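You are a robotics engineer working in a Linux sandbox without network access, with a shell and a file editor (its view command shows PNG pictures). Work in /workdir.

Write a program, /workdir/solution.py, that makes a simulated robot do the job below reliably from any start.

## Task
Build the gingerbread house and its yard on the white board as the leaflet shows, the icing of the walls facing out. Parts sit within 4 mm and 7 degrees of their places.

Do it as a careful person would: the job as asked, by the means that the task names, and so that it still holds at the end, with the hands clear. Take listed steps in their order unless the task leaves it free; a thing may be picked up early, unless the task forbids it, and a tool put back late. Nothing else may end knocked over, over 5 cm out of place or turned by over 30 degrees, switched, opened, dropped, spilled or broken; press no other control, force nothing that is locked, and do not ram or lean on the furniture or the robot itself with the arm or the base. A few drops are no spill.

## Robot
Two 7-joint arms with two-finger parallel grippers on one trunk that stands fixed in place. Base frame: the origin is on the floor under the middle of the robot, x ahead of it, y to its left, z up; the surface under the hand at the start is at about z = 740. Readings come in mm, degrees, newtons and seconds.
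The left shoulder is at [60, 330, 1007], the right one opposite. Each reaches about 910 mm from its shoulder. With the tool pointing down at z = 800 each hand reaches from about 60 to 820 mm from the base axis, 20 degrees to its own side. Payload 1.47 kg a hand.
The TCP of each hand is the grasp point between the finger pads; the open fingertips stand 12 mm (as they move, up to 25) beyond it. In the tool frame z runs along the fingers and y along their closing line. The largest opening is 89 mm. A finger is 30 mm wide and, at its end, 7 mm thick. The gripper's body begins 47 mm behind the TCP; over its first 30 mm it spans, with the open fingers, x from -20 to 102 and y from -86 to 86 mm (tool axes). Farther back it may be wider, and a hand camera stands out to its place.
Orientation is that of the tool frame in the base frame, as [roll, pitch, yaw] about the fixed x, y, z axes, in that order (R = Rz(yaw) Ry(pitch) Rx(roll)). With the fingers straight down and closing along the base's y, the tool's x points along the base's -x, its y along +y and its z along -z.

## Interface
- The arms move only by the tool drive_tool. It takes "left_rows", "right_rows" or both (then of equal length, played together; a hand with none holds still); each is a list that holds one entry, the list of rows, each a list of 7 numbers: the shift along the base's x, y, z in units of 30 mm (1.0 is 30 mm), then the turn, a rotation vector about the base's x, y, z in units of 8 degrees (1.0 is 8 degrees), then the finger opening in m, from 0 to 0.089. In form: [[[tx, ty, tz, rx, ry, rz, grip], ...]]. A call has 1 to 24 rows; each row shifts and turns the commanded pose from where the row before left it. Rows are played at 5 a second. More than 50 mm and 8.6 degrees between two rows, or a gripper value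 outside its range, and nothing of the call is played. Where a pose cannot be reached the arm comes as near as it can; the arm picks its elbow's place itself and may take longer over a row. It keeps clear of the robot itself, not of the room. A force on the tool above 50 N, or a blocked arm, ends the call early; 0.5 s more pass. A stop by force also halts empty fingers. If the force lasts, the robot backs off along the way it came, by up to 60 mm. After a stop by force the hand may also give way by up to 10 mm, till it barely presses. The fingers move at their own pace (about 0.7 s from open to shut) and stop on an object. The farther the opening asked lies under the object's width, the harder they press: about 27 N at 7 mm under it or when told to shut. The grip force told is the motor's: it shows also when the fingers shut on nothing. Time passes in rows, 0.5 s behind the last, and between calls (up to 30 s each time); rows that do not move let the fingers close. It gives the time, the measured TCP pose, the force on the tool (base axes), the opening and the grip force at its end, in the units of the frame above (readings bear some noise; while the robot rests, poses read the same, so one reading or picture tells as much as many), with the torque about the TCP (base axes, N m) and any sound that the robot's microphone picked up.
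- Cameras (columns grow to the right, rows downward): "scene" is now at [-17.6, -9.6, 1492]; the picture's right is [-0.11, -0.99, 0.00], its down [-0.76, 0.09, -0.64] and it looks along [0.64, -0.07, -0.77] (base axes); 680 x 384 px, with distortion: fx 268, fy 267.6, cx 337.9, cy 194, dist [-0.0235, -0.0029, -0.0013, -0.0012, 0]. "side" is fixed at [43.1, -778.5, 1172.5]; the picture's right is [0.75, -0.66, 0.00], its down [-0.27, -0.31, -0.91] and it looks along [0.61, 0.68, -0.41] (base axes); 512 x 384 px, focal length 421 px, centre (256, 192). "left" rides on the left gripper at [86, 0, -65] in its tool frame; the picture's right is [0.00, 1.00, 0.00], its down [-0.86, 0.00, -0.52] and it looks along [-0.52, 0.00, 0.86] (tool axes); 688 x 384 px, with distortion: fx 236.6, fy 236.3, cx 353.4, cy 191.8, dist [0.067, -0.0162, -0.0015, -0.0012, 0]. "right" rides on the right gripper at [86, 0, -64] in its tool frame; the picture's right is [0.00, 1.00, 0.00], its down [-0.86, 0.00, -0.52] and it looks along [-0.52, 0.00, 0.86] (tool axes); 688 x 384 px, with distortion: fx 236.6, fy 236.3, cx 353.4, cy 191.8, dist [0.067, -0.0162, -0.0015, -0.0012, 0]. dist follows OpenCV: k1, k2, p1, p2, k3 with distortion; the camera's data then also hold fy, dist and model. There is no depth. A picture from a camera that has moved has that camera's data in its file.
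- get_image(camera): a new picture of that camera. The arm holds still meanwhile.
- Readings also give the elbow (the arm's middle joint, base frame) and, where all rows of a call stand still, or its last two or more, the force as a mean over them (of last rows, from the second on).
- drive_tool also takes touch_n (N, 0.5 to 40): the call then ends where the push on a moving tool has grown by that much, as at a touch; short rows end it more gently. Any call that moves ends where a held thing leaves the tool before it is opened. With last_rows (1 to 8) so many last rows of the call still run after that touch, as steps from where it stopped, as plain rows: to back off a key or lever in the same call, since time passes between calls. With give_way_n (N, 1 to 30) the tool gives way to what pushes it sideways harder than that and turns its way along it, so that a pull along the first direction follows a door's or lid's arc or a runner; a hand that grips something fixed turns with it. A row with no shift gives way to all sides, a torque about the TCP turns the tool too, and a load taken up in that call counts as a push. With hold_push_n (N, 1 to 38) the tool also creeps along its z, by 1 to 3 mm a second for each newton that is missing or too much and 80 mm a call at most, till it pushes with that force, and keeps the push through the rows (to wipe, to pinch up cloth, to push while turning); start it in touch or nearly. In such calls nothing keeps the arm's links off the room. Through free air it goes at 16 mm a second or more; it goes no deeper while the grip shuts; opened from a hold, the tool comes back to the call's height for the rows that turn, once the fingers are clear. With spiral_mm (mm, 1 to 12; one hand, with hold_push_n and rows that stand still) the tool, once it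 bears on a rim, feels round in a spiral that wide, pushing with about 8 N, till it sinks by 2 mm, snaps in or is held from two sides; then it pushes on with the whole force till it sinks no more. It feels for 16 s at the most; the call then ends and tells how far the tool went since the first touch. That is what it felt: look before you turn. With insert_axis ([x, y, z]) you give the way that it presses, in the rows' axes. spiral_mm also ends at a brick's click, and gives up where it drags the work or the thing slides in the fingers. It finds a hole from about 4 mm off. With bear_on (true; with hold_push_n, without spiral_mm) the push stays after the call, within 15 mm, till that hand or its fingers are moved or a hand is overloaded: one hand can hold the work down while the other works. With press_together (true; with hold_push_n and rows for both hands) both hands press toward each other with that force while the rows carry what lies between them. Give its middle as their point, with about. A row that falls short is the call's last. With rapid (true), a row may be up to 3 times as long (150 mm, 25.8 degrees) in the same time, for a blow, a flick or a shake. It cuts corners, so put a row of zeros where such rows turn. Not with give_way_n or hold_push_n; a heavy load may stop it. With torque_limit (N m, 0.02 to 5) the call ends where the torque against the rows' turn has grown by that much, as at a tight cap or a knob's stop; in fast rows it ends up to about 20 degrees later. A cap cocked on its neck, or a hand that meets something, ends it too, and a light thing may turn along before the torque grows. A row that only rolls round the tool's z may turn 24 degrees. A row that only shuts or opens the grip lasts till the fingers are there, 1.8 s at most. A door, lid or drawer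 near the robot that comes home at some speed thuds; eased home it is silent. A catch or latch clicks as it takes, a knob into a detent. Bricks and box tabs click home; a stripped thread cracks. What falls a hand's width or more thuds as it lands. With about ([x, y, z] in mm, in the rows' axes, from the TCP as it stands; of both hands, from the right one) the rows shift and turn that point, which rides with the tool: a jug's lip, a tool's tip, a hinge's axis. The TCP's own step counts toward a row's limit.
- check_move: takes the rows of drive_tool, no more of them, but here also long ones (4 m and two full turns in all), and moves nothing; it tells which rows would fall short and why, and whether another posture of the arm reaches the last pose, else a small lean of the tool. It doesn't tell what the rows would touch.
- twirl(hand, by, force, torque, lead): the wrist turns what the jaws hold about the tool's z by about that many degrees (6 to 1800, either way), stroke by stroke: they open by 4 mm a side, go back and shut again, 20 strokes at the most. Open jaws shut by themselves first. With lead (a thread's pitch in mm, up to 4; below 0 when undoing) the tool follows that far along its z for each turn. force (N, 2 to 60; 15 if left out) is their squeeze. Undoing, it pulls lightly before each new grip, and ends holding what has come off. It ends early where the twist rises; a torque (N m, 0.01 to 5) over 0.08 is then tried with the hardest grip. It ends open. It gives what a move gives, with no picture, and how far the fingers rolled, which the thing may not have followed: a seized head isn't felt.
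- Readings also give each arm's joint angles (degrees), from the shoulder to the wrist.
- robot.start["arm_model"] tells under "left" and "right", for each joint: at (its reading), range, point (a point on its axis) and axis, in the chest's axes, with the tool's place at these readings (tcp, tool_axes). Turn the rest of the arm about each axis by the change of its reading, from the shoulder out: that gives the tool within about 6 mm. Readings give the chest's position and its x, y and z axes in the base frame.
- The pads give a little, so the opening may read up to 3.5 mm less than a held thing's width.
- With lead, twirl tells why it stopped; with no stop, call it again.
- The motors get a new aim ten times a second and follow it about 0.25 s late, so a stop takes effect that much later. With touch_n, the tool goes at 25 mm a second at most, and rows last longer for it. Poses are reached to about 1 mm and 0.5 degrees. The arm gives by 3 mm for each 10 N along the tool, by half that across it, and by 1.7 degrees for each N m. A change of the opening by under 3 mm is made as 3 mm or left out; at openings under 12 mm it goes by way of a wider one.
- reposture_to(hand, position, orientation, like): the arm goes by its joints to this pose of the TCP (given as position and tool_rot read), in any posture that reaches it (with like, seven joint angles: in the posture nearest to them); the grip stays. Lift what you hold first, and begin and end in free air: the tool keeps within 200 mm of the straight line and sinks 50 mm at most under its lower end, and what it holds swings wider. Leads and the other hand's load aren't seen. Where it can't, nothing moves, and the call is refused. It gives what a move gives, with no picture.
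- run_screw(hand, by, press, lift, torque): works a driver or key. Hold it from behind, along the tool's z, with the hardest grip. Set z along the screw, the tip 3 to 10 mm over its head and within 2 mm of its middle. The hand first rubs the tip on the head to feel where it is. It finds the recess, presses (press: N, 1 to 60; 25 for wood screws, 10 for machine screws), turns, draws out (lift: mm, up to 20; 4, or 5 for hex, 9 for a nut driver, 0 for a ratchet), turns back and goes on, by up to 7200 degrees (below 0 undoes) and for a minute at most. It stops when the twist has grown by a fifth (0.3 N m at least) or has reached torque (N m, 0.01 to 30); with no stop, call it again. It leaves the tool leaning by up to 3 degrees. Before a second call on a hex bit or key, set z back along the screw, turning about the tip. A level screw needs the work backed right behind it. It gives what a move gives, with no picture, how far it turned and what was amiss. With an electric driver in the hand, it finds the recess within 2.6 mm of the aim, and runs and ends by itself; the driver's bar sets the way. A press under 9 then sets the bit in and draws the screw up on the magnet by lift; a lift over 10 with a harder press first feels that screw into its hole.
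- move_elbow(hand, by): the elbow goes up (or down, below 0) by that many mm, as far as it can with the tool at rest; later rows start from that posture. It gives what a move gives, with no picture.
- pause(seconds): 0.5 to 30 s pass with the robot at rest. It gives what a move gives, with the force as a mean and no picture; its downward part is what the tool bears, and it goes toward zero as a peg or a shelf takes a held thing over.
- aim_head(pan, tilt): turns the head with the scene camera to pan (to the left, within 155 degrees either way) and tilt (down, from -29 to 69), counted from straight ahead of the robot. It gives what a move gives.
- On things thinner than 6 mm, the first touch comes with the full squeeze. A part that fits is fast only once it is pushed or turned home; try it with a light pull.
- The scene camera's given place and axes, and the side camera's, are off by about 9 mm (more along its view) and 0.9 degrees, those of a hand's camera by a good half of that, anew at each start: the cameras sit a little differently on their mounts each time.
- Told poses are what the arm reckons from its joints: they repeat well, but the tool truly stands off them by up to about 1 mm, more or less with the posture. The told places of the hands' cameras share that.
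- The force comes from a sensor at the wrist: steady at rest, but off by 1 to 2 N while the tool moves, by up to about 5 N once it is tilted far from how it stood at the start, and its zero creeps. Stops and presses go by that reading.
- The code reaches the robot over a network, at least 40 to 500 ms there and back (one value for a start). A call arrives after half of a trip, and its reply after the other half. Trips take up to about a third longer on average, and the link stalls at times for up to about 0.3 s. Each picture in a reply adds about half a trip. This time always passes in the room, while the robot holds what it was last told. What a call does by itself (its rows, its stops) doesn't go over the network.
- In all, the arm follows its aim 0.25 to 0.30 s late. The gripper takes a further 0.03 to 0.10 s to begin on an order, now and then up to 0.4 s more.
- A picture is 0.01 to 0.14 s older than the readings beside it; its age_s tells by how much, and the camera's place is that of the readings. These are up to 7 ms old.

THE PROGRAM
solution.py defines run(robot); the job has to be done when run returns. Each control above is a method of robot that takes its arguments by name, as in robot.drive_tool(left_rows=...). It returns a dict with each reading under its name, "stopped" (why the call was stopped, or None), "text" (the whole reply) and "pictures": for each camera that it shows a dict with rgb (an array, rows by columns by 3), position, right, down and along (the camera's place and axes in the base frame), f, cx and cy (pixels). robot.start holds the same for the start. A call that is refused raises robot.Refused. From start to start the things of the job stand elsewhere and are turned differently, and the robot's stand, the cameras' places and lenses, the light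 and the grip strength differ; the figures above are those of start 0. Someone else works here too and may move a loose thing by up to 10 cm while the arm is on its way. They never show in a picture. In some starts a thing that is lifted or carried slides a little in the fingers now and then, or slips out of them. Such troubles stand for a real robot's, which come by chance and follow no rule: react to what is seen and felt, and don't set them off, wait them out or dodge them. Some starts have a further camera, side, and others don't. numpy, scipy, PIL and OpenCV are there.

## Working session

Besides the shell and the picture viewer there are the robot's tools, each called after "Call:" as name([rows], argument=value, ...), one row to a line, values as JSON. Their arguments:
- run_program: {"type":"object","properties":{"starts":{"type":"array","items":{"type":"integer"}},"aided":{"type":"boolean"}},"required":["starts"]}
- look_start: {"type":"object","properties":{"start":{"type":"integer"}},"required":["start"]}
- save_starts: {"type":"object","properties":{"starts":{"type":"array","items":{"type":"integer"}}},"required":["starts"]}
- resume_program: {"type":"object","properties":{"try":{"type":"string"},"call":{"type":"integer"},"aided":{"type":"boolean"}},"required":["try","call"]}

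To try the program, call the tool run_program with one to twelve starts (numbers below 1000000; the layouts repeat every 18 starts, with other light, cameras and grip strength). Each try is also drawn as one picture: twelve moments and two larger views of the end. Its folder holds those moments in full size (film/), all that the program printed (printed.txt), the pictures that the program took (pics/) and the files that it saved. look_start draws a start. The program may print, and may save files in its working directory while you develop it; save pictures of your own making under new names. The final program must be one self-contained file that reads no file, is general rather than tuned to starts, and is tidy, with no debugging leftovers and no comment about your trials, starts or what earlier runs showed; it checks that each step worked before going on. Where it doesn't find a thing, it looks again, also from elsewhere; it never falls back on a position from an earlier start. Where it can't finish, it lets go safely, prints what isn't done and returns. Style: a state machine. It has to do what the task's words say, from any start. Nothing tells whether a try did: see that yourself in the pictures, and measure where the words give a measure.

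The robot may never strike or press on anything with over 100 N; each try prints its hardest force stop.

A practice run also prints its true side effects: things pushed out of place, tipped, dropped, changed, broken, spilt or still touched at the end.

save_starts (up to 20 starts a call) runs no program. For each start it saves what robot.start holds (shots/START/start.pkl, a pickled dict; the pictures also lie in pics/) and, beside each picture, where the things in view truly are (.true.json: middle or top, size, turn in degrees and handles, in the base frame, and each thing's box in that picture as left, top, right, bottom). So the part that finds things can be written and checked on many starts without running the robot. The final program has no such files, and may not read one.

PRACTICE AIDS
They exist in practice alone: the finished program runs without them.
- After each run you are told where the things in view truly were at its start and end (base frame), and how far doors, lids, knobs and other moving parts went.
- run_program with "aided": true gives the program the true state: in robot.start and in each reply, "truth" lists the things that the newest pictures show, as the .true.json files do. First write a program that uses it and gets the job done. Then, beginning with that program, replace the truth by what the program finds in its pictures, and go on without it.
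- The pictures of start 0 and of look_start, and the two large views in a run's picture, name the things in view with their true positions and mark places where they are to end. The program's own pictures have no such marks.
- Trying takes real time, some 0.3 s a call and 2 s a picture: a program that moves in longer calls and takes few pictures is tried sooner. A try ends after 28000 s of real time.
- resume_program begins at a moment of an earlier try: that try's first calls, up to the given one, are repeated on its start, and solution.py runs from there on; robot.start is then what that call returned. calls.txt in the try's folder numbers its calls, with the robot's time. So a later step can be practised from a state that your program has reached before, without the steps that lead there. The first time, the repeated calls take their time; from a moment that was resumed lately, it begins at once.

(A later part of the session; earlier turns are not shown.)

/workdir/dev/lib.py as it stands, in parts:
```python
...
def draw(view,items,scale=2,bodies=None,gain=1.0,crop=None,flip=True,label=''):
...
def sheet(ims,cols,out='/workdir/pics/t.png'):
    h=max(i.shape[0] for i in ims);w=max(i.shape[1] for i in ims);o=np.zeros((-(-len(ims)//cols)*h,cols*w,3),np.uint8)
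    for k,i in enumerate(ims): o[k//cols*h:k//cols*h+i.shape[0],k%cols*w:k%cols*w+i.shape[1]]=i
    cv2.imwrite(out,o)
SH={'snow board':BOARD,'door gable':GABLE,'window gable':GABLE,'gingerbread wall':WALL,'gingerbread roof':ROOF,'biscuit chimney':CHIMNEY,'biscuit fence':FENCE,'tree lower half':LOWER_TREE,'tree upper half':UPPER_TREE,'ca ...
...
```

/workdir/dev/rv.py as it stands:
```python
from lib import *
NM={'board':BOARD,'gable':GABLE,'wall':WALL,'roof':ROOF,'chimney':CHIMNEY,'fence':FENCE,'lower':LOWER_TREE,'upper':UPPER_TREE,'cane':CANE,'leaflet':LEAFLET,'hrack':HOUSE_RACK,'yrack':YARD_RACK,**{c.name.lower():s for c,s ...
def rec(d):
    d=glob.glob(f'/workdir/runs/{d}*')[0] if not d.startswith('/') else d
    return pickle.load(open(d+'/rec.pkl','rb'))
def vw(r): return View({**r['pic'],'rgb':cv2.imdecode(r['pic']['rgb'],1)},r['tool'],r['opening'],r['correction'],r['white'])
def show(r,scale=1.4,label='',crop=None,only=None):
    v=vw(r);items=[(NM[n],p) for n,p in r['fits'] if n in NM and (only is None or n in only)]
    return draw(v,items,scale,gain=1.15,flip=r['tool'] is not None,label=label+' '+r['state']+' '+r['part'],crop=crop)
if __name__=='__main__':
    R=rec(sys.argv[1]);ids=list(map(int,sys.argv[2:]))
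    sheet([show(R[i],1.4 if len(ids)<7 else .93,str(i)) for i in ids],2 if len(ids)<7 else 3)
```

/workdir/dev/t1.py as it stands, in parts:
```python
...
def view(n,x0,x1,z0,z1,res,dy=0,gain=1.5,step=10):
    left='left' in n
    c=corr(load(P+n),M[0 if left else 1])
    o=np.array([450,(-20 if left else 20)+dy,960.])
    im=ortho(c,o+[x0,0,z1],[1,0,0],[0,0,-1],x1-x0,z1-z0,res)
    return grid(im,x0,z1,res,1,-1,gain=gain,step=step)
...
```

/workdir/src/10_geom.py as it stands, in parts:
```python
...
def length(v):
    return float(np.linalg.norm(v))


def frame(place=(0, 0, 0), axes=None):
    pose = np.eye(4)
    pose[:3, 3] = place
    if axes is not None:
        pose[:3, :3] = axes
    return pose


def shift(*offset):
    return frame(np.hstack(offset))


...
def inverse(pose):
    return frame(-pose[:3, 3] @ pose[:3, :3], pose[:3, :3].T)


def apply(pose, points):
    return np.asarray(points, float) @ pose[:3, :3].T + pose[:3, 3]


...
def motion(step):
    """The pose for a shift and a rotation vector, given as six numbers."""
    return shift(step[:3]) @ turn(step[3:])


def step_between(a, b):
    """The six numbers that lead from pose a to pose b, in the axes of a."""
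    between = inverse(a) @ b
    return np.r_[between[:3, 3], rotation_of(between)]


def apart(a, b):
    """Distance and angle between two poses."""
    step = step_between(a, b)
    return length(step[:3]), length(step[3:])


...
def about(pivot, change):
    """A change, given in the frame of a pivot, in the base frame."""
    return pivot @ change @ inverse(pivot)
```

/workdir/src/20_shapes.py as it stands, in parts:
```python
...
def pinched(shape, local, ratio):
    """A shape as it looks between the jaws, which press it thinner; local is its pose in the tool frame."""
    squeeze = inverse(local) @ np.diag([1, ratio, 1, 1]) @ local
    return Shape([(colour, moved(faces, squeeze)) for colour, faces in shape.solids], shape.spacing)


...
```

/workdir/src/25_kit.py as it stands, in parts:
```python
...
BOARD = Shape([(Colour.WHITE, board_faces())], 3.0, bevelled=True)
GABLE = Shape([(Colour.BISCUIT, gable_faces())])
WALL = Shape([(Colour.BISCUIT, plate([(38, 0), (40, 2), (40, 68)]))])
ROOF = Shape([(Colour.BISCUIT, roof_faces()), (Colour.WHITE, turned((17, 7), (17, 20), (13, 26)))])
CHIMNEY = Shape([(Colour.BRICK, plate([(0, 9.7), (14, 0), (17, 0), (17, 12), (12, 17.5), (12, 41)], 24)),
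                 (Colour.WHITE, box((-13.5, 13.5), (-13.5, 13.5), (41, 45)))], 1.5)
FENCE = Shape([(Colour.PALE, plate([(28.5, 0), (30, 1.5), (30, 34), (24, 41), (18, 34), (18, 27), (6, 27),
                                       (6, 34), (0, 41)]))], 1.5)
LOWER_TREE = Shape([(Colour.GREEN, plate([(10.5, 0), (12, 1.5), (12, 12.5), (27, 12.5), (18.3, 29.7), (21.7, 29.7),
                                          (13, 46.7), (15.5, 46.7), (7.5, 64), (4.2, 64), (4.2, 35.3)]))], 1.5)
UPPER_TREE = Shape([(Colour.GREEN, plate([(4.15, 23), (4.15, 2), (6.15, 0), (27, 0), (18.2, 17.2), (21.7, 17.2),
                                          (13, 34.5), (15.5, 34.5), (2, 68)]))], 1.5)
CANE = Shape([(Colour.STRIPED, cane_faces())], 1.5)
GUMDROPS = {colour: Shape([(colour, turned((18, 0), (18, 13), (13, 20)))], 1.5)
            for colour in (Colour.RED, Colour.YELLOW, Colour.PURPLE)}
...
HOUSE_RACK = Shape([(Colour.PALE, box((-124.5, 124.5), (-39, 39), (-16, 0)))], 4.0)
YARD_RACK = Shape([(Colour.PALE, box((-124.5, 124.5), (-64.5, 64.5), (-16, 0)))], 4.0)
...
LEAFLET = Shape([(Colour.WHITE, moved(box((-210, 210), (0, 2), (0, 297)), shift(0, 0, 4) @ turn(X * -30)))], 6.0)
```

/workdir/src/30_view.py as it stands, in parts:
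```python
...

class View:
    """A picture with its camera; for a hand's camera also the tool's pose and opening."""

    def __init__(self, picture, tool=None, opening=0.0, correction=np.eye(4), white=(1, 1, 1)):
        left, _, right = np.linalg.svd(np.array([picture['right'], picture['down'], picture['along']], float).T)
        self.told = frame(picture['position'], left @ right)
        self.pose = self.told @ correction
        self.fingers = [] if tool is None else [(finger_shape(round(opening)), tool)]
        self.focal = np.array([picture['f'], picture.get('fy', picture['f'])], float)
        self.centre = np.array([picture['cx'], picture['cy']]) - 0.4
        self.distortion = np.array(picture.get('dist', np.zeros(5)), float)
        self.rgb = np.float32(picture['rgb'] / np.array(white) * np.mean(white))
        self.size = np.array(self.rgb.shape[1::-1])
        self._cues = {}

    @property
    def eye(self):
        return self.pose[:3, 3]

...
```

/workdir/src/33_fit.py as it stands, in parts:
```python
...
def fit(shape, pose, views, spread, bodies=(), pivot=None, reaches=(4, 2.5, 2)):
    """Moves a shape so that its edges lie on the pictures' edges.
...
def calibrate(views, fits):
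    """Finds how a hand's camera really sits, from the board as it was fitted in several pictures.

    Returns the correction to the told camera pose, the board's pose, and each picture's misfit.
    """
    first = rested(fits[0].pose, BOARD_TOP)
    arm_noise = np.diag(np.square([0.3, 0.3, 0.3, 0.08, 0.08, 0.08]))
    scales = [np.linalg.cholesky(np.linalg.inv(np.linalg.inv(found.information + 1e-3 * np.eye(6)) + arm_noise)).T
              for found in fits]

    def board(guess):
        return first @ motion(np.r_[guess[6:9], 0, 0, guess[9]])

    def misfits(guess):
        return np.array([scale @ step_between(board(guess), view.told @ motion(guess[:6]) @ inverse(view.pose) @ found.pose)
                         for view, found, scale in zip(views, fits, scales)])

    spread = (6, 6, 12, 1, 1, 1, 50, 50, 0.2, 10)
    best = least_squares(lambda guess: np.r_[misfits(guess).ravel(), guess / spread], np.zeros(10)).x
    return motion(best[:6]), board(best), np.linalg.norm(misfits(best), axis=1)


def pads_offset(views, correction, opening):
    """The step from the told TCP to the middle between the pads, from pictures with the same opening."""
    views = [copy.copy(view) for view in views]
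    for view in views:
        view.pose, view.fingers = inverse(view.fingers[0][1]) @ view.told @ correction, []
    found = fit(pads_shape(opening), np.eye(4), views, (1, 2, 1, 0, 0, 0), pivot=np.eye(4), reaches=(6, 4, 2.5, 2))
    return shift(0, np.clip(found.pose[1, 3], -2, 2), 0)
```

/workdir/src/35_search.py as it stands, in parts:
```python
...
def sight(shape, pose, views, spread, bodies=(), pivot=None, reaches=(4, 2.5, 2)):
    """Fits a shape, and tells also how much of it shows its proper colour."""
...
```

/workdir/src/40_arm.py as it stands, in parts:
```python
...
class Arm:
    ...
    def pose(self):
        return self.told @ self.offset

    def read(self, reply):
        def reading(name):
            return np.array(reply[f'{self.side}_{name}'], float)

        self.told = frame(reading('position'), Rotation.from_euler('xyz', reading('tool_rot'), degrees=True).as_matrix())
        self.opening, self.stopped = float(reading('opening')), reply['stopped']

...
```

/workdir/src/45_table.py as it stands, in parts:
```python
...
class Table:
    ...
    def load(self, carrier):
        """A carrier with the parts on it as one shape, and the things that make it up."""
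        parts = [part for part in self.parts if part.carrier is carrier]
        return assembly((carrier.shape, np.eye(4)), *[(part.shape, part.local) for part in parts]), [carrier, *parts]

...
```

```bash
cd /workdir; grep -v "fit board\|search\|sight" runs/014_start2/log.txt | cut -c1-170 | head -150
```

```text
0s #0 ORIENT 
10s #5 CALIBRATE 
    calibrate 6 [-6.3  0.4 -0.2 -0.1 -0.2  0.2] [2.7 2.  3.  2.1 1.3 1.7] err[0.1 2.  0.2] tilt 0/0
    pads -1.03
    calibrate 5 [ 1.6 -1.8 -1.2 -0.1 -0.  -0.1] [1.3 1.2 1.1 1.4 1. ] err[ 1.4  0.2 -0. ] tilt 0/0
    pads 0.29
54s #31 SURVEY 
    fit rack v[15, 16, 17] s0.73 c0.00 n1152 [ 0.   0.2 -0.  -0.   0.  -0. ] 
    fit rack v[18, 19, 20] s0.60 c0.00 n1735 [ 0.  -0.4 -0.   0.   0.  -0.1] 
      reg left roof None [553.4 453.  758. ] [0.0, 0.0, 1.0]
      reg left roof None [553.3 452.5 758. ] [-0.0, -0.0, 1.0]
      reg right roof None [506.3 344.7 758. ] [-0.0, 0.0, 1.0]
      reg right roof None [506.5 344.8 758. ] [0.0, -0.0, 1.0]
      reg chimney None [ 739.9 -342.   762.5] [0.0, -0.0, 1.0]
      reg chimney None [ 739.2 -340.6  762.5] [-0.0, -0.0, 1.0]
      reg red gumdrop None [ 754.6 -264.5  750. ] [-0.0, 0.0, 1.0]
      reg red gumdrop None [ 754.5 -264.   750. ] [0.0, 0.0, 1.0]
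      reg yellow gumdrop None [ 463.1 -354.   755. ] [-0.0, 0.0, 1.0]
      reg yellow gumdrop None [ 463.4 -354.5  755. ] [0.0, 0.0, 1.0]
      reg purple gumdrop None [ 408.4 -342.4  750. ] [0.0, 0.0, 1.0]
      reg purple gumdrop None [ 408.7 -342.5  750. ] [-0.0, -0.0, 1.0]
203s #88 PLAN door gable
    left cost 1.5 w7.0 to door gable grasp [ 0.   0.  75.9] [ 0.  0. -1.] cam [1. 0. 0.] cpu 0.3
203s #88 APPROACH 
    fit rack v[39] s0.72 c0.00 n288 [0.2 0.5 0.  0.  0.  0.1] 
    meas gable v[39] s0.72 c0.99 n123 err[-1.5  0.8  0.5] tilt 0/0 | +0.05 [-0.4 -0.2  0.6 -0.3  2.1 -0.1] 
      reg door gable a rack [674.2 298.2 802.5] [-0.0, -0.0, 1.0]
236s #92 GRASP 
      grip 0.0 -> 5.6 27.0 N F [-0.2 -0.1  0.2]
247s #98 CARRY 
    meas gable v[40] s0.65 c0.91 n139 err[-1.5  1.5 -0.4] tilt 0/0 | -0.02 [ 0.9  0.  -0.6  0.   1.4  0. ] 
    meas gable v[41] s0.58 c0.91 n140 err[-1.5  0.9 -0.2] tilt 0/0 | +0.11 [-2.6 -0.  -3.6 -0.   3.1  0. ] TAKEN err[-3.8  0.8 -4. ] tilt 3/0
250s #101 AIM 
    meas gable v[42] s0.56 c0.92 n130 err[-3.3  1.8 -3.9] tilt 0/3 | +0.11 [ 1.5  0.   2.4  0.  -3.4  0. ] TAKEN err[-1.9  1.8 -1.4] tilt 3/3
253s #103 INSERT 
      push 3.5 [-0.7 -0.2  6.6 -0.1 -0.1  0. ] op 5.6 touch
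      push 7 [-0.6  0.5 -0.4 -0.  -0.2  0. ] op 5.6 touch
260s #106 RELEASE 
      grip 19.0 -> 18.9 0.1 N F [ 0.   0.  -0.2]
265s #108 CHECK 
    meas gable v[43] s0.64 c0.95 n172 err[-0.7  1.4 -1.3] tilt 0/0 | +0.07 [ -8.5  -0.5 -13.6  -0.3  -2.3   0.2] 
265s #109 PLAN window gable
    left cost 1.6 w7.0 to window gable grasp [ 5.   0.  65.5] [-0.2  0.  -1. ] cam [-1.   0.   0.2] cpu 0.0
265s #109 APPROACH 
    fit rack v[44] s0.73 c0.00 n242 [-0.9 -0.7  0.   0.   0.   0.1] 
    meas gable v[44] s0.73 c0.92 n116 err[-1.7 -0.3  0.5] tilt 0/0 | -0.08 [-8.5 -0.8 14.4  0.6 -5.9  0.3] 
      reg window gable a rack [706.1 418.7 802.5] [-0.0, 0.0, 1.0]
273s #112 GRASP 
      grip 0.0 -> 5.6 26.7 N F [-0.2 -0.1  0.9]
286s #119 CARRY 
    meas gable v[45] s0.23 c0.91 n103 err[-1.9 -1.3 -0.5] tilt 0/0 | +0.06 [-3.9 -0.  -1.   0.  -3.1  0. ] 
    meas gable v[46] s0.44 c0.98 n104 err[-2.  -1.6  0.5] tilt 0/1 | +0.17 [ 3.4  0.  -2.4  0.  -1.7 -0. ] TAKEN err[ 1.3 -1.6 -1.9] tilt 2/1
293s #123 AIM 
    meas gable v[47] s0.68 c0.95 n101 err[ 2.  -1.1 -1.8] tilt 0/2 | +0.04 [ 0.  -0.  -0.5  0.   1.9  0. ] 
296s #125 INSERT 
      push 3.5 [ 1.  -0.7  6.4  0.  -0.1 -0.2] op 5.6 touch
      push 7 [ 0.9 -1.1  6.6  0.  -0.2 -0.2] op 5.6 touch
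304s #129 AIM 
    meas gable v[48] s0.64 c0.93 n101 err[ 1.7 -1.  -2. ] tilt 0/2 | +0.03 [-0.7 -0.   0.7 -0.   1.7  0. ] 
304s #131 INSERT 
      push 3.5 [ 1.3 -0.5  5.7  0.  -0.1 -0.2] op 5.6 touch
      push 7 [ 1.9 -1.1  5.3 -0.3 -0.3 -0. ] op 5.6 touch
315s #138 AIM 
    meas gable v[49] s0.65 c0.91 n101 err[ 1.5 -0.8 -1.9] tilt 0/1 | +0.00 [ 0.4 -0.   0.3  0.   3.   0. ] 
316s #140 INSERT 
      push 3.5 [ 0.8  1.2  6.2  0.3 -0.2 -0.1] op 5.6 touch
      push 7 [ 1.4  0.4  5.7  0.1 -0.3 -0. ] op 5.6 touch
323s #144 AIM 
    meas gable v[50] s0.70 c0.97 n102 err[ 1.3 -1.  -1.6] tilt 0/2 | +0.03 [-0.3 -0.   0.  -0.   2.1  0. ] 
324s #146 INSERT 
      push 3.5 [ 1.  -1.   6.2  0.2 -0.2 -0.1] op 5.6 touch
      push 7 [ 0.9 -1.1  6.4  0.2 -0.2 -0.1] op 5.3 touch
332s #151 AIM 
    meas gable v[51] s0.65 c0.90 n102 err[ 1.8 -0.8 -2.5] tilt 0/2 | +0.06 [ 0.8 -0.  -1.2  0.   3.8  0. ] 
333s #153 INSERT 
      push 3.5 [ 2.3 -0.4 -0.3  0.2 -0.2 -0.1] op 5.3 touch
339s #156 RELEASE 
      grip 19.0 -> 18.9 0.0 N F [ 0.   0.2 -0.9]
344s #158 CHECK 
    meas gable v[52] s0.60 c0.92 n166 err[ 0.7 -1.2 -1.3] tilt 1/0 | +0.05 [  8.9   0.9 -13.5   1.4  10.1   0.2] 
344s #159 PLAN left wall
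    left cost 1.2 w7 to left wall grasp [ 0.   0.  50.7] [ 0.  0. -1.] cam [-1.  0.  0.] cpu 0.6
344s #159 APPROACH 
    fit rack v[53] s0.77 c0.00 n206 [ 0.1  0.1  0.   0.   0.  -0.1] 
    meas wall v[53] s0.83 c0.97 n91 err[-1.6  0.9  0. ] tilt 0/0 | +0.02 [ 1.9  0.5  1.8  0.9 10.6  0.2] 
      reg left wall a rack [660.3 431.3 783. ] [-0.0, 0.0, 1.0]
352s #162 GRASP 
      grip 0.0 -> 6.5 27.1 N F [-0.2  0.1 -0.2]
360s #165 CARRY 
    meas wall v[54] s0.29 c0.82 n107 err[-1.9 -1.2 -0.6] tilt 0/0 | +0.31 [-7.6 -0.   6.5 -0.   1.   0. ] TAKEN err[-9.7 -1.1  5.7] tilt 1/0
      STOP drive_tool stopped in row 16 (left hand): the held thing left the tool; the commanded pose is now the measured one
      SOUND heard: thud
      move failed left [ 0.3 -0.2  0.8  0.1  0.1  0.1] F [-0.3  0.1  0.1] J [25. 33.  1. 79. -0. 69. 30.] spare 75
364s #167 SEEK left wall
    fit rack v[55] s0.81 c0.00 n92 [-0.6  0.4 -0.  -0.  -0.  -0.1] 
    fit rack v[55] s0.76 c0.00 n237 [-0.5 -0.7  0.   0.  -0.   0.4] 
      reg left wall None [616.6  87.7 792. ] [-0.0, 0.0, 1.0]
      reg left wall None [616.5  87.9 792. ] [0.0, -0.0, 1.0]
      reg left wall None [616.5  87.9 792. ] [-0.0, 0.0, 1.0]
399s #182 PLAN left wall
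    left cost 1.2 w7 to left wall grasp [ 0.   0.  50.7] [ 0.  0. -1.] cam [-1.  0.  0.] cpu 0.1
399s #182 APPROACH 
    meas wall v[62] s0.78 c0.95 n139 err[-1.5 -0.6 -0. ] tilt 0/0 | -0.01 [-0.  -1.  -0.   0.  -0.   0.2] 
      reg left wall None [616.4  88.9 792. ] [0.0, 0.0, 1.0]
408s #184 GRASP 
      grip 0.0 -> 6.5 27.2 N F [ 0.2 -0.1 -0.1]
417s #188 CARRY 
    meas wall v[63] s0.81 c0.85 n107 err[-1.3 -1.   0. ] tilt 0/0 | -0.02 [-0.9  0.   1.4  0.  -0.8 -0. ] 
    meas wall v[64] s0.71 c0.79 n106 err[-1.4 -1.8  0.2] tilt 0/0 | -0.01 [ 0.4  0.   0.1  0.   1.  -0. ] 
419s #191 AIM 
    meas wall v[65] s0.82 c0.76 n106 err[-1.8 -0.8 -0.2] tilt 0/0 | -0.00 [ 0.9 -0.  -1.6 -0.  -0.7  0. ] 
422s #193 INSERT 
      push 3.5 [-0.3  0.2  1.3 -0.   0.1  0.1] op 6.5 touch
435s #199 RELEASE 
      grip 19.0 -> 18.9 0.1 N F [ 0.  -0.2 -0.2]
439s #201 CHECK 
    meas wall v[66] s0.72 c1.00 n109 err[-2.7 -1.  -0.7] tilt 0/0 | +0.12 [-2.3  0.1  2.6  0.9 -0.5  0.1] TAKEN err[-5.  -0.6  2. ] tilt 1/0
439s #202 PLAN right wall
    left cost 1.7 w7 to right wall grasp [ 0.   0.  50.7] [ 0.  0. -1.] cam [1. 0. 0.] cpu 0.1
439s #202 APPROACH 
    fit rack v[67] s0.69 c0.00 n193 [ 1.8  0.8  0.   0.  -0.   0. ] 
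    meas wall v[67] s0.87 c0.97 n91 err[-0.2  0.9  0. ] tilt 0/0 | +0.04 [-3.1 -0.3 -2.7 -0.5  1.8 -0.1] 
      reg right wall a rack [627.9 310.  783. ] [0.0, -0.0, 1.0]
444s #204 GRASP 
      grip 0.0 -> 5.9 27.2 N F [ 0.  -0.2 -0.2]
456s #213 CARRY 
    meas wall v[68] s0.85 c0.81 n107 err[-0.2  1.2 -0.2] tilt 0/0 | -0.04 [ 0.8 -0.   1.6 -0.   1.2 -0. ] 
      STOP drive_tool stopped in row 4 (left hand): the held thing left the tool; the commanded pose is now the measured one
      move failed left [  15.  -340.3    4.9   -0.5   -0.3  109.5] F [ 0.2 -0.2 -0.5] J [-22.  23.  29.  97. -12.  63. -96.] spare 24
458s #215 SEEK right wall
    fit rack v[69] s0.83 c0.00 n70 [ 0.8 -1.2 -0.  -0.   0.  -0.2] 
    fit rack v[69] s0.76 c0.00 n237 [ 1.5  3.6  0.   0.  -0.   0.1] 
    fit rack v[70, 71, 72] s0.67 c0.00 n483 [ 0.1  0.6 -0.   0.  -0.   0.1] 
      reg right wall a rack [628.2 311.3 781.5] [-0.01, -0.01, 1.0]
      reg right wall a rack [628.3 310.8 781.2] [0.01, 0.02, 1.0]
493s #230 PLAN right wall
    left cost 1.7 w7 to right wall grasp [ 0.   0.  50.7] [ 0.  0. -1.] cam [1. 0. 0.] cpu 0.1
493s #230 APPROACH 
    fit rack v[76] s0.64 c0.00 n191 [ 0.7 -1.1  0.  -0.  -0.   0.6] 
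    meas wall v[76] s0.70 c0.97 n89 err[ 0.5  1.7 -1.8] tilt 1/0 | +0.18 [-3.  -0.8 -0.5 -1.8  1.7 -0.5] TAKEN err[-2.4  1.  -2.3] tilt 1/0
      reg right wall None [627.6 313.1 780.7] [-0.02, -0.01, 1.0]
501s #232 SEEK right wall
    fit rack v[77] s0.83 c0.00 n70 [ 0.   2.   0.  -0.   0.   0.1] 
    fit rack v[77] s0.76 c0.00 n237 [ 0.   0.2  0.   0.  -0.   0.1] 
    fit rack v[78, 79, 80] s0.67 c0.00 n488 [ 0.1  0.8 -0.   0.  -0.   0.1] 
      reg right wall a rack [628.5 311.2 780.9] [0.01, 0.01, 1.0]
      reg right wall a rack [628.5 311.2 780.9] [-0.01, -0.01, 1.0]
      reg right wall a rack [628.4 310.8 781.7] [-0.01, -0.02, 1.0]
536s #247 PLAN right wall
    left cost 1.5 w7 to right wall grasp [ 0.   0.  50.7] [ 0.  0. -1.] cam [1. 0. 0.] cpu 0.1
```

```bash
cd /workdir && grep -v "fit board\|search\|sight\|fit rack" runs/014_start2/log.txt | cut -c1-170 | sed -n '138,260p' | grep -v "^[0-9]*s #[0-9]* \(AIM\|INSERT\|GRASP\|RELEASE\|APPR\|CARRY\)"; cd dev; cat > t23.py <<'E'
from rv import *
R=rec(sys.argv[1]);ims=[]
for i in map(int,sys.argv[2:]):
    r=R[i];v=vw(r);nm=[n for n,p in r['fits'] if n in NM and n!='board'][0]
    P=min([p for n,p in r['bodies'] if n==nm],key=lambda p:apart(p,r['tool'])[0]);loc=inverse(r['tool'])@P
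    sh=pinched(NM[nm],loc,np.clip(r['opening']/{'roof':17,'cane':7.8}.get(nm,7),.85,1)) if r['state'] in('carry','aim') else NM[nm]
    ims.append(draw(v,[(sh,P)],3,gain=1.2,crop=(230,800),label=str(i)))
sheet(ims,len(ims))
E
python t23.py 014 40 41 45 46 54 63
```

```text
      reg right wall a rack [627.3 311.4 781.8] [-0.01, -0.02, 1.0]
      grip 0.0 -> 5.9 27.2 N F [-0.1  0.  -0.4]
    meas wall v[85] s0.30 c0.83 n108 err[ 1.5  0.9 -1.7] tilt 1/1 | +0.19 [9.  0.  5.2 0.  3.9 0. ] TAKEN err[10.3  0.8  4.2] tilt 4/1
    meas wall v[86] s0.42 c0.71 n101 err[10.   1.7  4.6] tilt 0/4 | +0.35 [-7.7 -0.  -4.1 -0.  -1.7 -0. ] TAKEN err[2.3 1.6 0.4] tilt 2/4
    meas wall v[87] s0.66 c0.84 n104 err[1.9 1.1 0.3] tilt 0/2 | +0.10 [-1.5  0.  -2.1  0.  -1.7  0. ] TAKEN err[ 0.4  1.  -1.8] tilt 1/2
      push 3.5 [ 0.1 -0.2  9.5 -0.   0.  -0.1] op 5.9 touch
      push 7 [ 0.3 -0.6 -0.3 -0.1  0.2 -0.1] op 5.9 touch
      grip 19.0 -> 18.9 0.1 N F [ 0.  -0.1 -0.3]
582s #269 CHECK 
    meas wall v[88] s0.82 c1.00 n99 err[ 0.5  2.  -0.7] tilt 0/0 | +0.04 [-3.2 -1.4 -3.2 -1.7  3.  -0.5] 
582s #270 PLAN left roof
    left cost 5.4 w17 to left roof grasp [-3.1  0.  33. ] [ 0.  0. -1.] cam [-1.  0.  0.] cpu 0.4
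    meas roof v[89] s0.75 c0.75 n365 err[-1.1  0.4 -0.1] tilt 0/0 | -0.01 [-0.3 -0.8 -0.   0.   0.   0. ] 
      reg left roof None [552.6 452.9 758. ] [-0.0, -0.0, 1.0]
      grip 10.0 -> 15.2 21.7 N F [-1.   1.   2.7]
    meas roof v[90] s0.56 c0.65 n348 err[-1.5 -1.3  0.5] tilt 0/0 | +0.07 [ 4.8 -0.  -6.6 -0.  -0.7  0. ] 
    meas roof v[91] s0.30 c0.69 n348 err[-2.6 -1.3 -0.3] tilt 35/35 | +0.46 [ 4.  -0.  -2.7 -0.  -0.7 -0. ] TAKEN err[ 1.2 -1.3 -3.1] tilt 34/35
    meas roof v[92] s0.73 c0.79 n343 err[ 0.8 -0.9 -3.3] tilt 35/36 | -0.03 [-0.  -0.  -0.3 -0.  -0.3 -0. ] 
      push 3.5 [-0.1 -0.7  9.9 -0.1  0.  -0.3] op 15.5 touch
      push 7 [-0.1 -0.7  8.8 -0.1  0.  -0.3] op 15.5 touch
    meas roof v[93] s0.70 c0.77 n343 err[ 0.6 -1.2 -2.3] tilt 35/36 | -0.02 [ 0.1 -0.  -0.5 -0.  -0.2 -0. ] 
      push 3.5 [-0.7 -1.1  9.8  0.   0.   0.1] op 15.5 touch
      push 7 [-1.1 -1.3  8.7  0.   0.   0.1] op 15.5 touch
    meas roof v[94] s0.73 c0.79 n343 err[ 1.2 -1.  -3.3] tilt 35/36 | -0.02 [-0.3 -0.  -0.4 -0.  -0.1 -0. ] 
      push 3.5 [ 0.1  1.3  9.5 -0.   0.   0.2] op 15.5 touch
      push 7 [-0.6  0.7  8.6  0.   0.   0.1] op 15.5 touch
    meas roof v[95] s0.73 c0.80 n343 err[ 1.  -1.1 -2.3] tilt 35/36 | -0.01 [-0.2 -0.  -0.1 -0.  -0.  -0. ] 
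      push 3.5 [-0.2 -3.2  9.8 -0.1  0.   0.1] op 15.5 touch
      push 7 [-0.2 -3.3  8.6  0.   0.   0.1] op 15.5 touch
    meas roof v[96] s0.71 c0.78 n343 err[ 1.5 -1.4 -2.3] tilt 35/36 | -0.02 [-0.4 -0.  -0.  -0.  -0.1 -0. ] 
      push 3.5 [ 2.7 -0.7  9.9  0.   0.   0.1] op 15.5 touch
      push 7 [ 2.4 -0.8  8.4  0.   0.   0.1] op 15.5 touch
    meas roof v[97] s0.73 c0.78 n343 err[ 0.7 -1.3 -2.8] tilt 35/36 | -0.01 [ 0.2 -0.  -0.1 -0.  -0.  -0. ] 
      push 3.5 [-2.8 -1.2  9.5  0.   0.   0.1] op 15.5 touch
      push 7 [-3.  -0.3  8.7 -0.1 -0.2 -0.3] op 15.5 touch
    meas roof v[98] s0.73 c0.79 n344 err[ 1.3 -1.7 -3. ] tilt 35/36 | +0.01 [-0.3 -0.  -0.5 -0.  -0.2 -0. ] 
      push 3.5 [ 0.1  2.5  8.4 -0.6 -0.3 -0.2] op 15.5 touch
      push 7 [-0.   1.8  4.6 -0.6  0.1 -0.2] op 15.5 touch
    meas roof v[99] s0.32 c0.71 n343 err[ 1.  -1.1 -1.4] tilt 35/36 | +0.12 [ 2.  -0.  -6.1 -0.   0.5  0. ] TAKEN err[ 3.2 -1.1 -7.4] tilt 36/36
      push 3.5 [ 0.8 -3.8 10.8 -0.2  0.1  0.1] op 15.5 touch
      push 7 [ 0.5 -4.  10.5 -0.2  0.1  0.1] op 15.5 touch
    meas roof v[100] s0.67 c0.78 n344 err[ 0.8 -1.  -2.6] tilt 35/35 | +0.07 [-0.3  0.  -0.7  0.  -1.2 -0. ] TAKEN err[ 0.7 -1.  -2.9] tilt 34/35
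      push 3.5 [ 2.6  0.1 10.4 -0.2  0.1  0.1] op 15.5 touch
      push 7 [ 2.1  0.8  9.6 -0.1  0.1  0.1] op 15.5 touch
    meas roof v[101] s0.70 c0.77 n344 err[ 1.6 -1.6 -2.4] tilt 35/35 | +0.04 [-0.7  0.  -0.3  0.  -0.6  0. ] 
      push 3.5 [-2.7 -2.3  9.9 -0.2  0.1  0.1] op 15.5 touch
      push 7 [-3.1 -2.4  8.6 -0.2  0.   0.1] op 15.5 touch
    meas roof v[102] s0.71 c0.78 n343 err[ 1.6 -1.6 -2.8] tilt 35/35 | +0.03 [ 0.1 -0.  -0.5 -0.  -0.8 -0. ] 
      push 3.5 [-2.6  1.2 10.1 -0.2  0.   0.1] op 15.5 touch
      push 7 [-2.8  1.1  8.9 -0.1  0.   0. ] op 15.5 touch
    meas roof v[103] s0.71 c0.77 n344 err[ 1.2 -1.6 -3.2] tilt 35/35 | +0.01 [-0.1  0.  -0.4  0.  -0.9  0. ] 
      push 3.5 [ 3.1 -2.1  9.4 -0.2  0.   0.1] op 15.5 touch
      push 7 [ 2.8 -2.5  8.3 -0.1  0.   0. ] op 15.5 touch
711s #368 GIVE_UP 
    meas roof v[104] s0.73 c0.80 n344 err[ 0.8 -1.4 -3.2] tilt 35/36 | +0.00 [-0.6 -0.  -0.2 -0.   0.  -0. ] 
    meas roof v[105] s0.41 c0.71 n346 err[ 1.6 -1.5 -3.6] tilt 0/1 | +0.18 [-0.2  0.  -2.4  0.  -1.6 -0. ] TAKEN err[ 2.1 -1.6 -5.5] tilt 2/1
    meas roof v[106] s0.62 c0.70 n345 err[ 1.9 -1.1 -4.8] tilt 0/3 | +0.00 [ 0.6  0.  -0.6  0.  -0.4 -0. ] 
      push 3.5 [ 0.6 -0.1 -3.7  0.1 -0.1  0.2] op 15.5 touch
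      grip 29.0 -> 28.8 0.1 N F [-0.1  0.1  0. ]
      reg left roof None [552.6 452.9 758. ] [-0.0, -0.0, 1.0]
728s #377 CHECK 
    meas roof v[107] s0.42 c0.72 n364 err[-0.1 -2.  -0. ] tilt 0/0 | +0.12 [-3.3 -1.4 -0.  -0.   0.   0.1] TAKEN err[-1.  -2.3 -0. ] tilt 0/0
      reg left roof None [552.  456.5 758. ] [-0.0, -0.0, 1.0]
728s #378 PLAN left roof
    left cost 5.6 w17 to left roof grasp [ 0.7  1.6 33. ] [ 0.  0. -1.] cam [-0.4 -0.9 -0. ] cpu 0.0
    meas roof v[108] s0.50 c0.73 n329 err[-0.4 -2.3 -0.1] tilt 0/0 | +0.06 [ 0.7  5.9 -0.   0.   0.  -0.1] 
731s #380 SEEK left roof
      reg left roof None [557.7 455.8 758. ] [0.0, 0.0, 1.0]
      reg left roof None [554.4 455.9 758. ] [0.0, -0.0, 1.0]
767s #395 PLAN left roof
    left cost 5.6 w17 to left roof grasp [ 0.7  1.6 33. ] [ 0.  0. -1.] cam [-0.4 -0.9 -0. ] cpu 0.1
    meas roof v[116] s0.50 c0.72 n328 err[-0.5 -0.  -0. ] tilt 0/0 | +0.08 [ 0.6  3.7 -0.   0.   0.  -0.2] TAKEN err[-0.4  3.9 -0. ] tilt 0/0
      reg left roof None [557.9 454.5 758. ] [0.0, -0.0, 1.0]
      grip 10.0 -> 15.5 25.8 N F [-1.1 -1.1  2.4]
    meas roof v[117] s0.31 c0.68 n291 err[2.9 2.3 0.1] tilt 0/0 | +0.22 [ 1.3  3.1 -8.   1.6 -0.6  0. ] TAKEN err[ 4.   5.1 -8.1] tilt 2/0
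    meas roof v[118] s0.40 c0.71 n292 err[ 4.1  5.1 -8. ] tilt 35/36 | +0.06 [ -2.1  -5.1   4.9 -14.9   6.2   0. ] 
    meas roof v[119] s0.34 c0.70 n291 err[ 2.9  4.4 -8.5] tilt 35/36 | +0.17 [-1.9 -4.6  4.5 -2.   0.8 -0. ] TAKEN err[ 1.1  0.2 -3.9] tilt 36/36
    meas roof v[120] s0.50 c0.71 n294 err[ 1.1 -0.1 -3.5] tilt 35/35 | +0.00 [ 1.   2.5 -2.   0.4 -0.2  0. ] 
      push 3.5 [ 0.4 -1.2  7.1  0.3 -0.2 -0.1] op 15.5 touch
      push 7 [ 0.3 -2.   3.8  0.3 -0.2 -0.1] op 15.5 touch
```

View /workdir/pics/t.png

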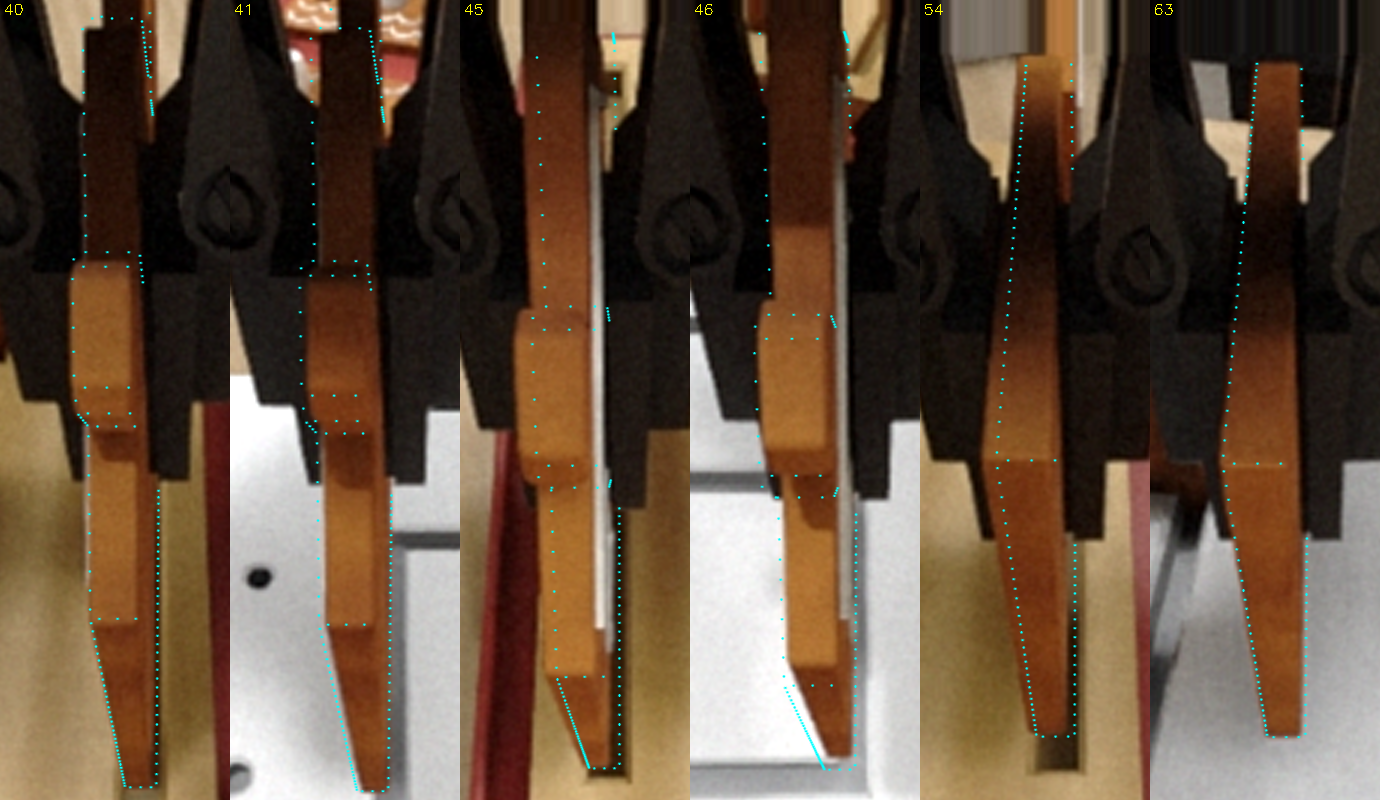

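```bash
cd /workdir/dev && python - <<'E'
from rv import *
R=rec('014');ref=None
for i in list(range(39,68))+[89,90,91,92,93]:
    r=R[i]
    if r['tool'] is None: continue
    v=vw(r);c=inverse(r['tool'])@v.told
    if ref is None: ref=c;print(c, r['pic'].keys(),r['pic']['position'],r['pic']['right'])
    print(i,r['state'],step_between(np.eye(4),c@inverse(ref)),r['pic'].get('age_s'))
E
```

```text
[[  0.    -0.86  -0.52  85.45]
 [  1.     0.     0.     0.48]
 [  0.    -0.52   0.86 -65.1 ]
 [  0.     0.     0.     1.  ]] dict_keys(['position', 'right', 'down', 'along', 'f', 'cx', 'cy', 'fy', 'dist', 'model', 'age_s', 'rgb']) [649.4 216.4 959.9] [-0.96  0.27  0.  ]
39 approach [-0. -0.  0.  0.  0.  0.] 0.022
40 carry [-0.09  0.1   0.48  0.   -0.02  0.01] 0.043
41 carry [-0.03 -0.72 -0.   -0.03  0.06 -0.02] 0.046
42 aim [ 0.35 -0.27 -0.27  0.01  0.04  0.02] 0.036
43 check [ 0.09 -0.2   0.05 -0.02  0.    0.01] 0.052
44 approach [ 1.92  0.81  0.08  0.03 -0.05  0.08] 0.035
45 carry [ 1.84  1.34  0.06 -0.07 -0.01  0.09] 0.027
46 carry [-0.1  -0.27 -0.12 -0.05 -0.05  0.07] 0.047
47 aim [ 0.49 -0.56 -0.11 -0.    0.05  0.03] 0.044
48 aim [ 0.24 -0.23  0.06  0.    0.06 -0.  ] 0.024
49 aim [ 0.26 -0.48 -0.09 -0.03 -0.06  0.04] 0.05
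50 aim [ 0.32 -0.37 -0.04 -0.04 -0.03  0.05] 0.046
51 aim [ 0.37 -0.58  0.19 -0.03 -0.01  0.05] 0.051
52 check [ 0.23 -0.23  0.04 -0.04 -0.01  0.02] 0.038
53 approach [ 1.94  1.27 -0.47 -0.03 -0.05  0.01] 0.037
54 carry [ 1.75  1.19 -0.13 -0.04 -0.02  0.04] 0.031
56 seek [ 1.41 -0.07  0.17 -0.09 -0.01  0.09] 0.04
57 seek [ 1.94  0.72  0.21 -0.06 -0.04 -0.01] 0.027
58 seek [ 0.13 -0.34  0.14 -0.01  0.01  0.04] 0.043
59 seek [ 1.57 -0.62  0.09 -0.03 -0.04  0.01] 0.042
60 seek [ 1.74  0.69  0.25  0.09 -0.1  -0.04] 0.039
61 seek [-0.26 -0.39  0.07 -0.01  0.03 -0.01] 0.021
62 approach [ 1.73 -0.21  0.41  0.   -0.02  0.06] 0.054
63 carry [ 2.04  0.13 -0.19 -0.01 -0.06 -0.  ] 0.048
64 carry [ 1.57  0.01  0.39 -0.03 -0.04  0.07] 0.029
65 aim [ 1.93 -0.4   0.02 -0.03 -0.02  0.02] 0.027
66 check [ 1.81 -0.36  0.21 -0.05 -0.03  0.07] 0.021
67 approach [ 0.31 -0.43 -0.02  0.03 -0.01  0.02] 0.041
89 approach [ 1.69  0.89  0.32  0.04 -0.06  0.02] 0.029
90 carry [ 1.5   1.42  0.   -0.03 -0.07  0.01] 0.028
91 carry [ 0.29 -0.45 -0.51 -0.   -0.05  0.03] 0.047
92 aim [ 0.43 -0.73 -0.37  0.1   0.04 -0.  ] 0.043
93 aim [ 0.1  -0.78  0.13 -0.02  0.01  0.1 ] 0.026
```

```bash
cd /workdir && python - <<'E'
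def sub(f,a,b,n=1):
    s=open(f).read(); assert a in s,(f,a); open(f,'w').write(s.replace(a,b,n))
f='src/30_view.py'
sub(f,'''class View:
    """A picture with its camera; for a hand's camera also the tool's pose and opening."""

    def __init__(self, picture, tool=None, opening=0.0, correction=np.eye(4), white=(1, 1, 1)):
        left, _, right = np.linalg.svd(np.array([picture['right'], picture['down'], picture['along']], float).T)
        self.told = frame(picture['position'], left @ right)
        self.pose = self.told @ correction
''','''def told_camera(picture):
    left, _, right = np.linalg.svd(np.array([picture['right'], picture['down'], picture['along']], float).T)
    return frame(picture['position'], left @ right)


class View:
    """A picture with its camera's pose; for a hand's camera also the tool's pose and opening."""

    def __init__(self, picture, pose, white, tool=None, opening=0.0):
        self.pose = pose
''')
f='src/33_fit.py'
sub(f,"view.told @ motion(guess[:6]) @ inverse(view.pose) @ found.pose","about(view.pose, motion(guess[:6])) @ found.pose")
sub(f,"Returns the correction to the told camera pose,","Returns the correction to the camera's pose,")
sub(f,"inverse(view.fingers[0][1]) @ view.told @ correction","inverse(view.fingers[0][1]) @ view.pose @ correction")
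E
cd dev; cat > rv.py <<'E'
from lib import *
NM={'board':BOARD,'gable':GABLE,'wall':WALL,'roof':ROOF,'chimney':CHIMNEY,'fence':FENCE,'lower':LOWER_TREE,'upper':UPPER_TREE,'cane':CANE,'leaflet':LEAFLET,'hrack':HOUSE_RACK,'yrack':YARD_RACK,**{c.name.lower():s for c,s in GUMDROPS.items()}}
def rec(d):
    d=glob.glob(f'/workdir/runs/{d}*')[0] if not d.startswith('/') else d
    return pickle.load(open(d+'/rec.pkl','rb'))
def pic(r): return {**r['pic'],'rgb':cv2.imdecode(r['pic']['rgb'],1)}
def vw(r): return View(pic(r),r['pose'] if 'pose' in r else told_camera(r['pic'])@r['correction'],r['white'],r['tool'],r['opening'])
def show(r,scale=1.4,label='',crop=None,only=None):
    v=vw(r);items=[(NM[n],p) for n,p in r['fits'] if n in NM and (only is None or n in only)]
    return draw(v,items,scale,gain=1.15,flip=r['tool'] is not None,label=label+' '+r['state']+' '+r['part'],crop=crop)
def terr(r,shape,pose):
    c=[t for t in r['truth'] or [] if SH.get(t['name']) is shape]
    if not c: return np.full(3,np.nan)
    m=apply(pose,shape.middle);t=min(c,key=lambda t:length(m-t['centre']));return (m-t['centre'])@pose[:3,:3]
if __name__=='__main__':
    R=rec(sys.argv[1]);ids=list(map(int,sys.argv[2:]))
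    sheet([show(R[i],1.4 if len(ids)<7 else .93,str(i)) for i in ids],2 if len(ids)<7 else 3)
E
cat > t24.py <<'E'
from rv import *
R=rec('014');np.set_printoptions(precision=1)
M={}
for side,ids in(('left',range(2,8)),('right',range(8,14))):
  m0=inverse(R[ids[0]]['tool'])@told_camera(R[ids[0]]['pic'])
  for mode in('told','tool'):
    V=[];F=[]
    for i in ids:
        r=R[i];B=[p for n,p in r['fits'] if n=='board'][-1];c=told_camera(r['pic']);c2=c if mode=='told' else r['tool']@m0
        v=View(pic(r),c2,r['white'],r['tool'],r['opening']);f=fit(BOARD,c2@inverse(c)@B,[v],(5,5,5,2,2,2),pivot=B)
        if f.support>.8:V.append(v);F.append(f)
    C,B,mis=calibrate(V,F);o=pads_offset(V,C,r['opening']);print(side,mode,step_between(np.eye(4),C),mis,terr(r,BOARD,B),o[1,3].round(2))
  M[side]=m0@C,o
off=shift(0,-1.03,0)
for i in (40,41,42,45,46,47,54,63,64,65,68,85,86,90,91,92):
    r=R[i];nm=[n for n,p in r['fits'] if n in NM and n!='board'][0];told=r['tool']@inverse(off);tool=told@M['left'][1]
    if r['state']=='carry' and R[i-1]['state']=='approach':
        P=min([p for n,p in r['bodies'] if n==nm],key=lambda p:apart(p,r['tool'])[0]);loc=inverse(r['tool'])@P
    v=View(pic(r),told@M['left'][0],r['white'],tool,r['opening']);sh=pinched(NM[nm],loc,np.clip(r['opening']/{'roof':17}.get(nm,7),.85,1))
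    f=sight(sh,tool@loc,[v],(2,1,2,.3,2,.3),[],tool,(6,4,2.5,2));print(i,nm,r['opening'],round(f.support,2),step_between(tool,f.pose@inverse(loc)),terr(r,NM[nm],f.pose))
E
python t24.py
```

```text
left told [-6.3  0.4 -0.2 -0.1 -0.2  0.2] [2.7 2.  3.  2.1 1.3 1.7] [0.1 2.  0.2] -1.03
left tool [-5.5  1.2  0.1 -0.2 -0.2  0.2] [1.9 1.8 2.7 2.9 1.5 1.7] [0.7 0.7 0.2] 0.01
right told [ 1.6 -1.8 -1.2 -0.1 -0.  -0.1] [1.3 1.2 1.1 1.4 1. ] [ 1.4  0.2 -0. ] 0.29
right tool [ 0.9 -1.8 -1.6 -0.1 -0.  -0.1] [2.1 1.3 1.  0.7 2.5] [1.4 0.4 0.1] 0.35
40 gable 5.6 0.77 [ 1.  -0.4  0.2  0.2 -0.1  0.3] [-0.6  0.9 -0.6]
41 gable 5.6 0.78 [ 0.5  0.1  0.5 -0.4 -0.1 -0.4] [-1.1 -0.5 -0.7]
42 gable 5.6 0.78 [ 0.8 -0.3  0.3  0.1 -0.1  0.1] [-0.3  1.2 -0.4]
45 gable 5.6 0.79 [-2.   0.1  1.   0.1  0.1 -0.1] [-0.2 -0.2 -1.8]
46 gable 5.6 0.72 [-2.7  0.4  1.1 -0.4 -0.1 -0.4] [ 0.4 -0.1 -1. ]
47 gable 5.6 0.78 [-2.2 -0.2  2.2  0.7 -0.   0.1] [ 0.5 -0.4 -1.8]
54 wall 6.5 0.88 [-2.   0.1  1.1  0.1  0.1  0.1] [ 0.1 -0.  -1.7]
63 wall 6.5 0.89 [-1.7  0.1  0.8 -0.2 -0.3  0.1] [ 0.5  0.  -0.8]
64 wall 6.5 0.76 [-1.5 -0.   0.6  0.1 -0.3  0.1] [ 0.2 -0.8 -0.4]
65 wall 6.5 0.86 [-0.9 -0.1 -0.3  0.1 -0.6  0.1] [-0.7  0.2  0.1]
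68 wall 5.9 0.92 [-0.4  0.2  1.1  0.2 -0.2  0.2] [-0.7  0.2 -1.4]
85 wall 5.9 0.91 [-1.9  0.2  0.5  0.3  1.1  0.2] [-0.  -0.4 -2.2]
86 wall 5.9 0.89 [-0.4 -0.2 -2.1  0.  -0.3  0.2] [0.8 0.8 0.8]
90 roof 15.5 0.78 [-3.1  0.4  3.1  0.1 -0.9  0. ] [ 1.6  0.1 -2.5]
91 roof 15.5 0.74 [-3.4  0.1  3.3 -0.2 -0.7 -0. ] [ 0.8 -0.1 -3.7]
92 roof 15.5 0.75 [-3.4  0.1  3.3 -0.1 -0.7  0. ] [ 0.6  0.4 -3.7]
```

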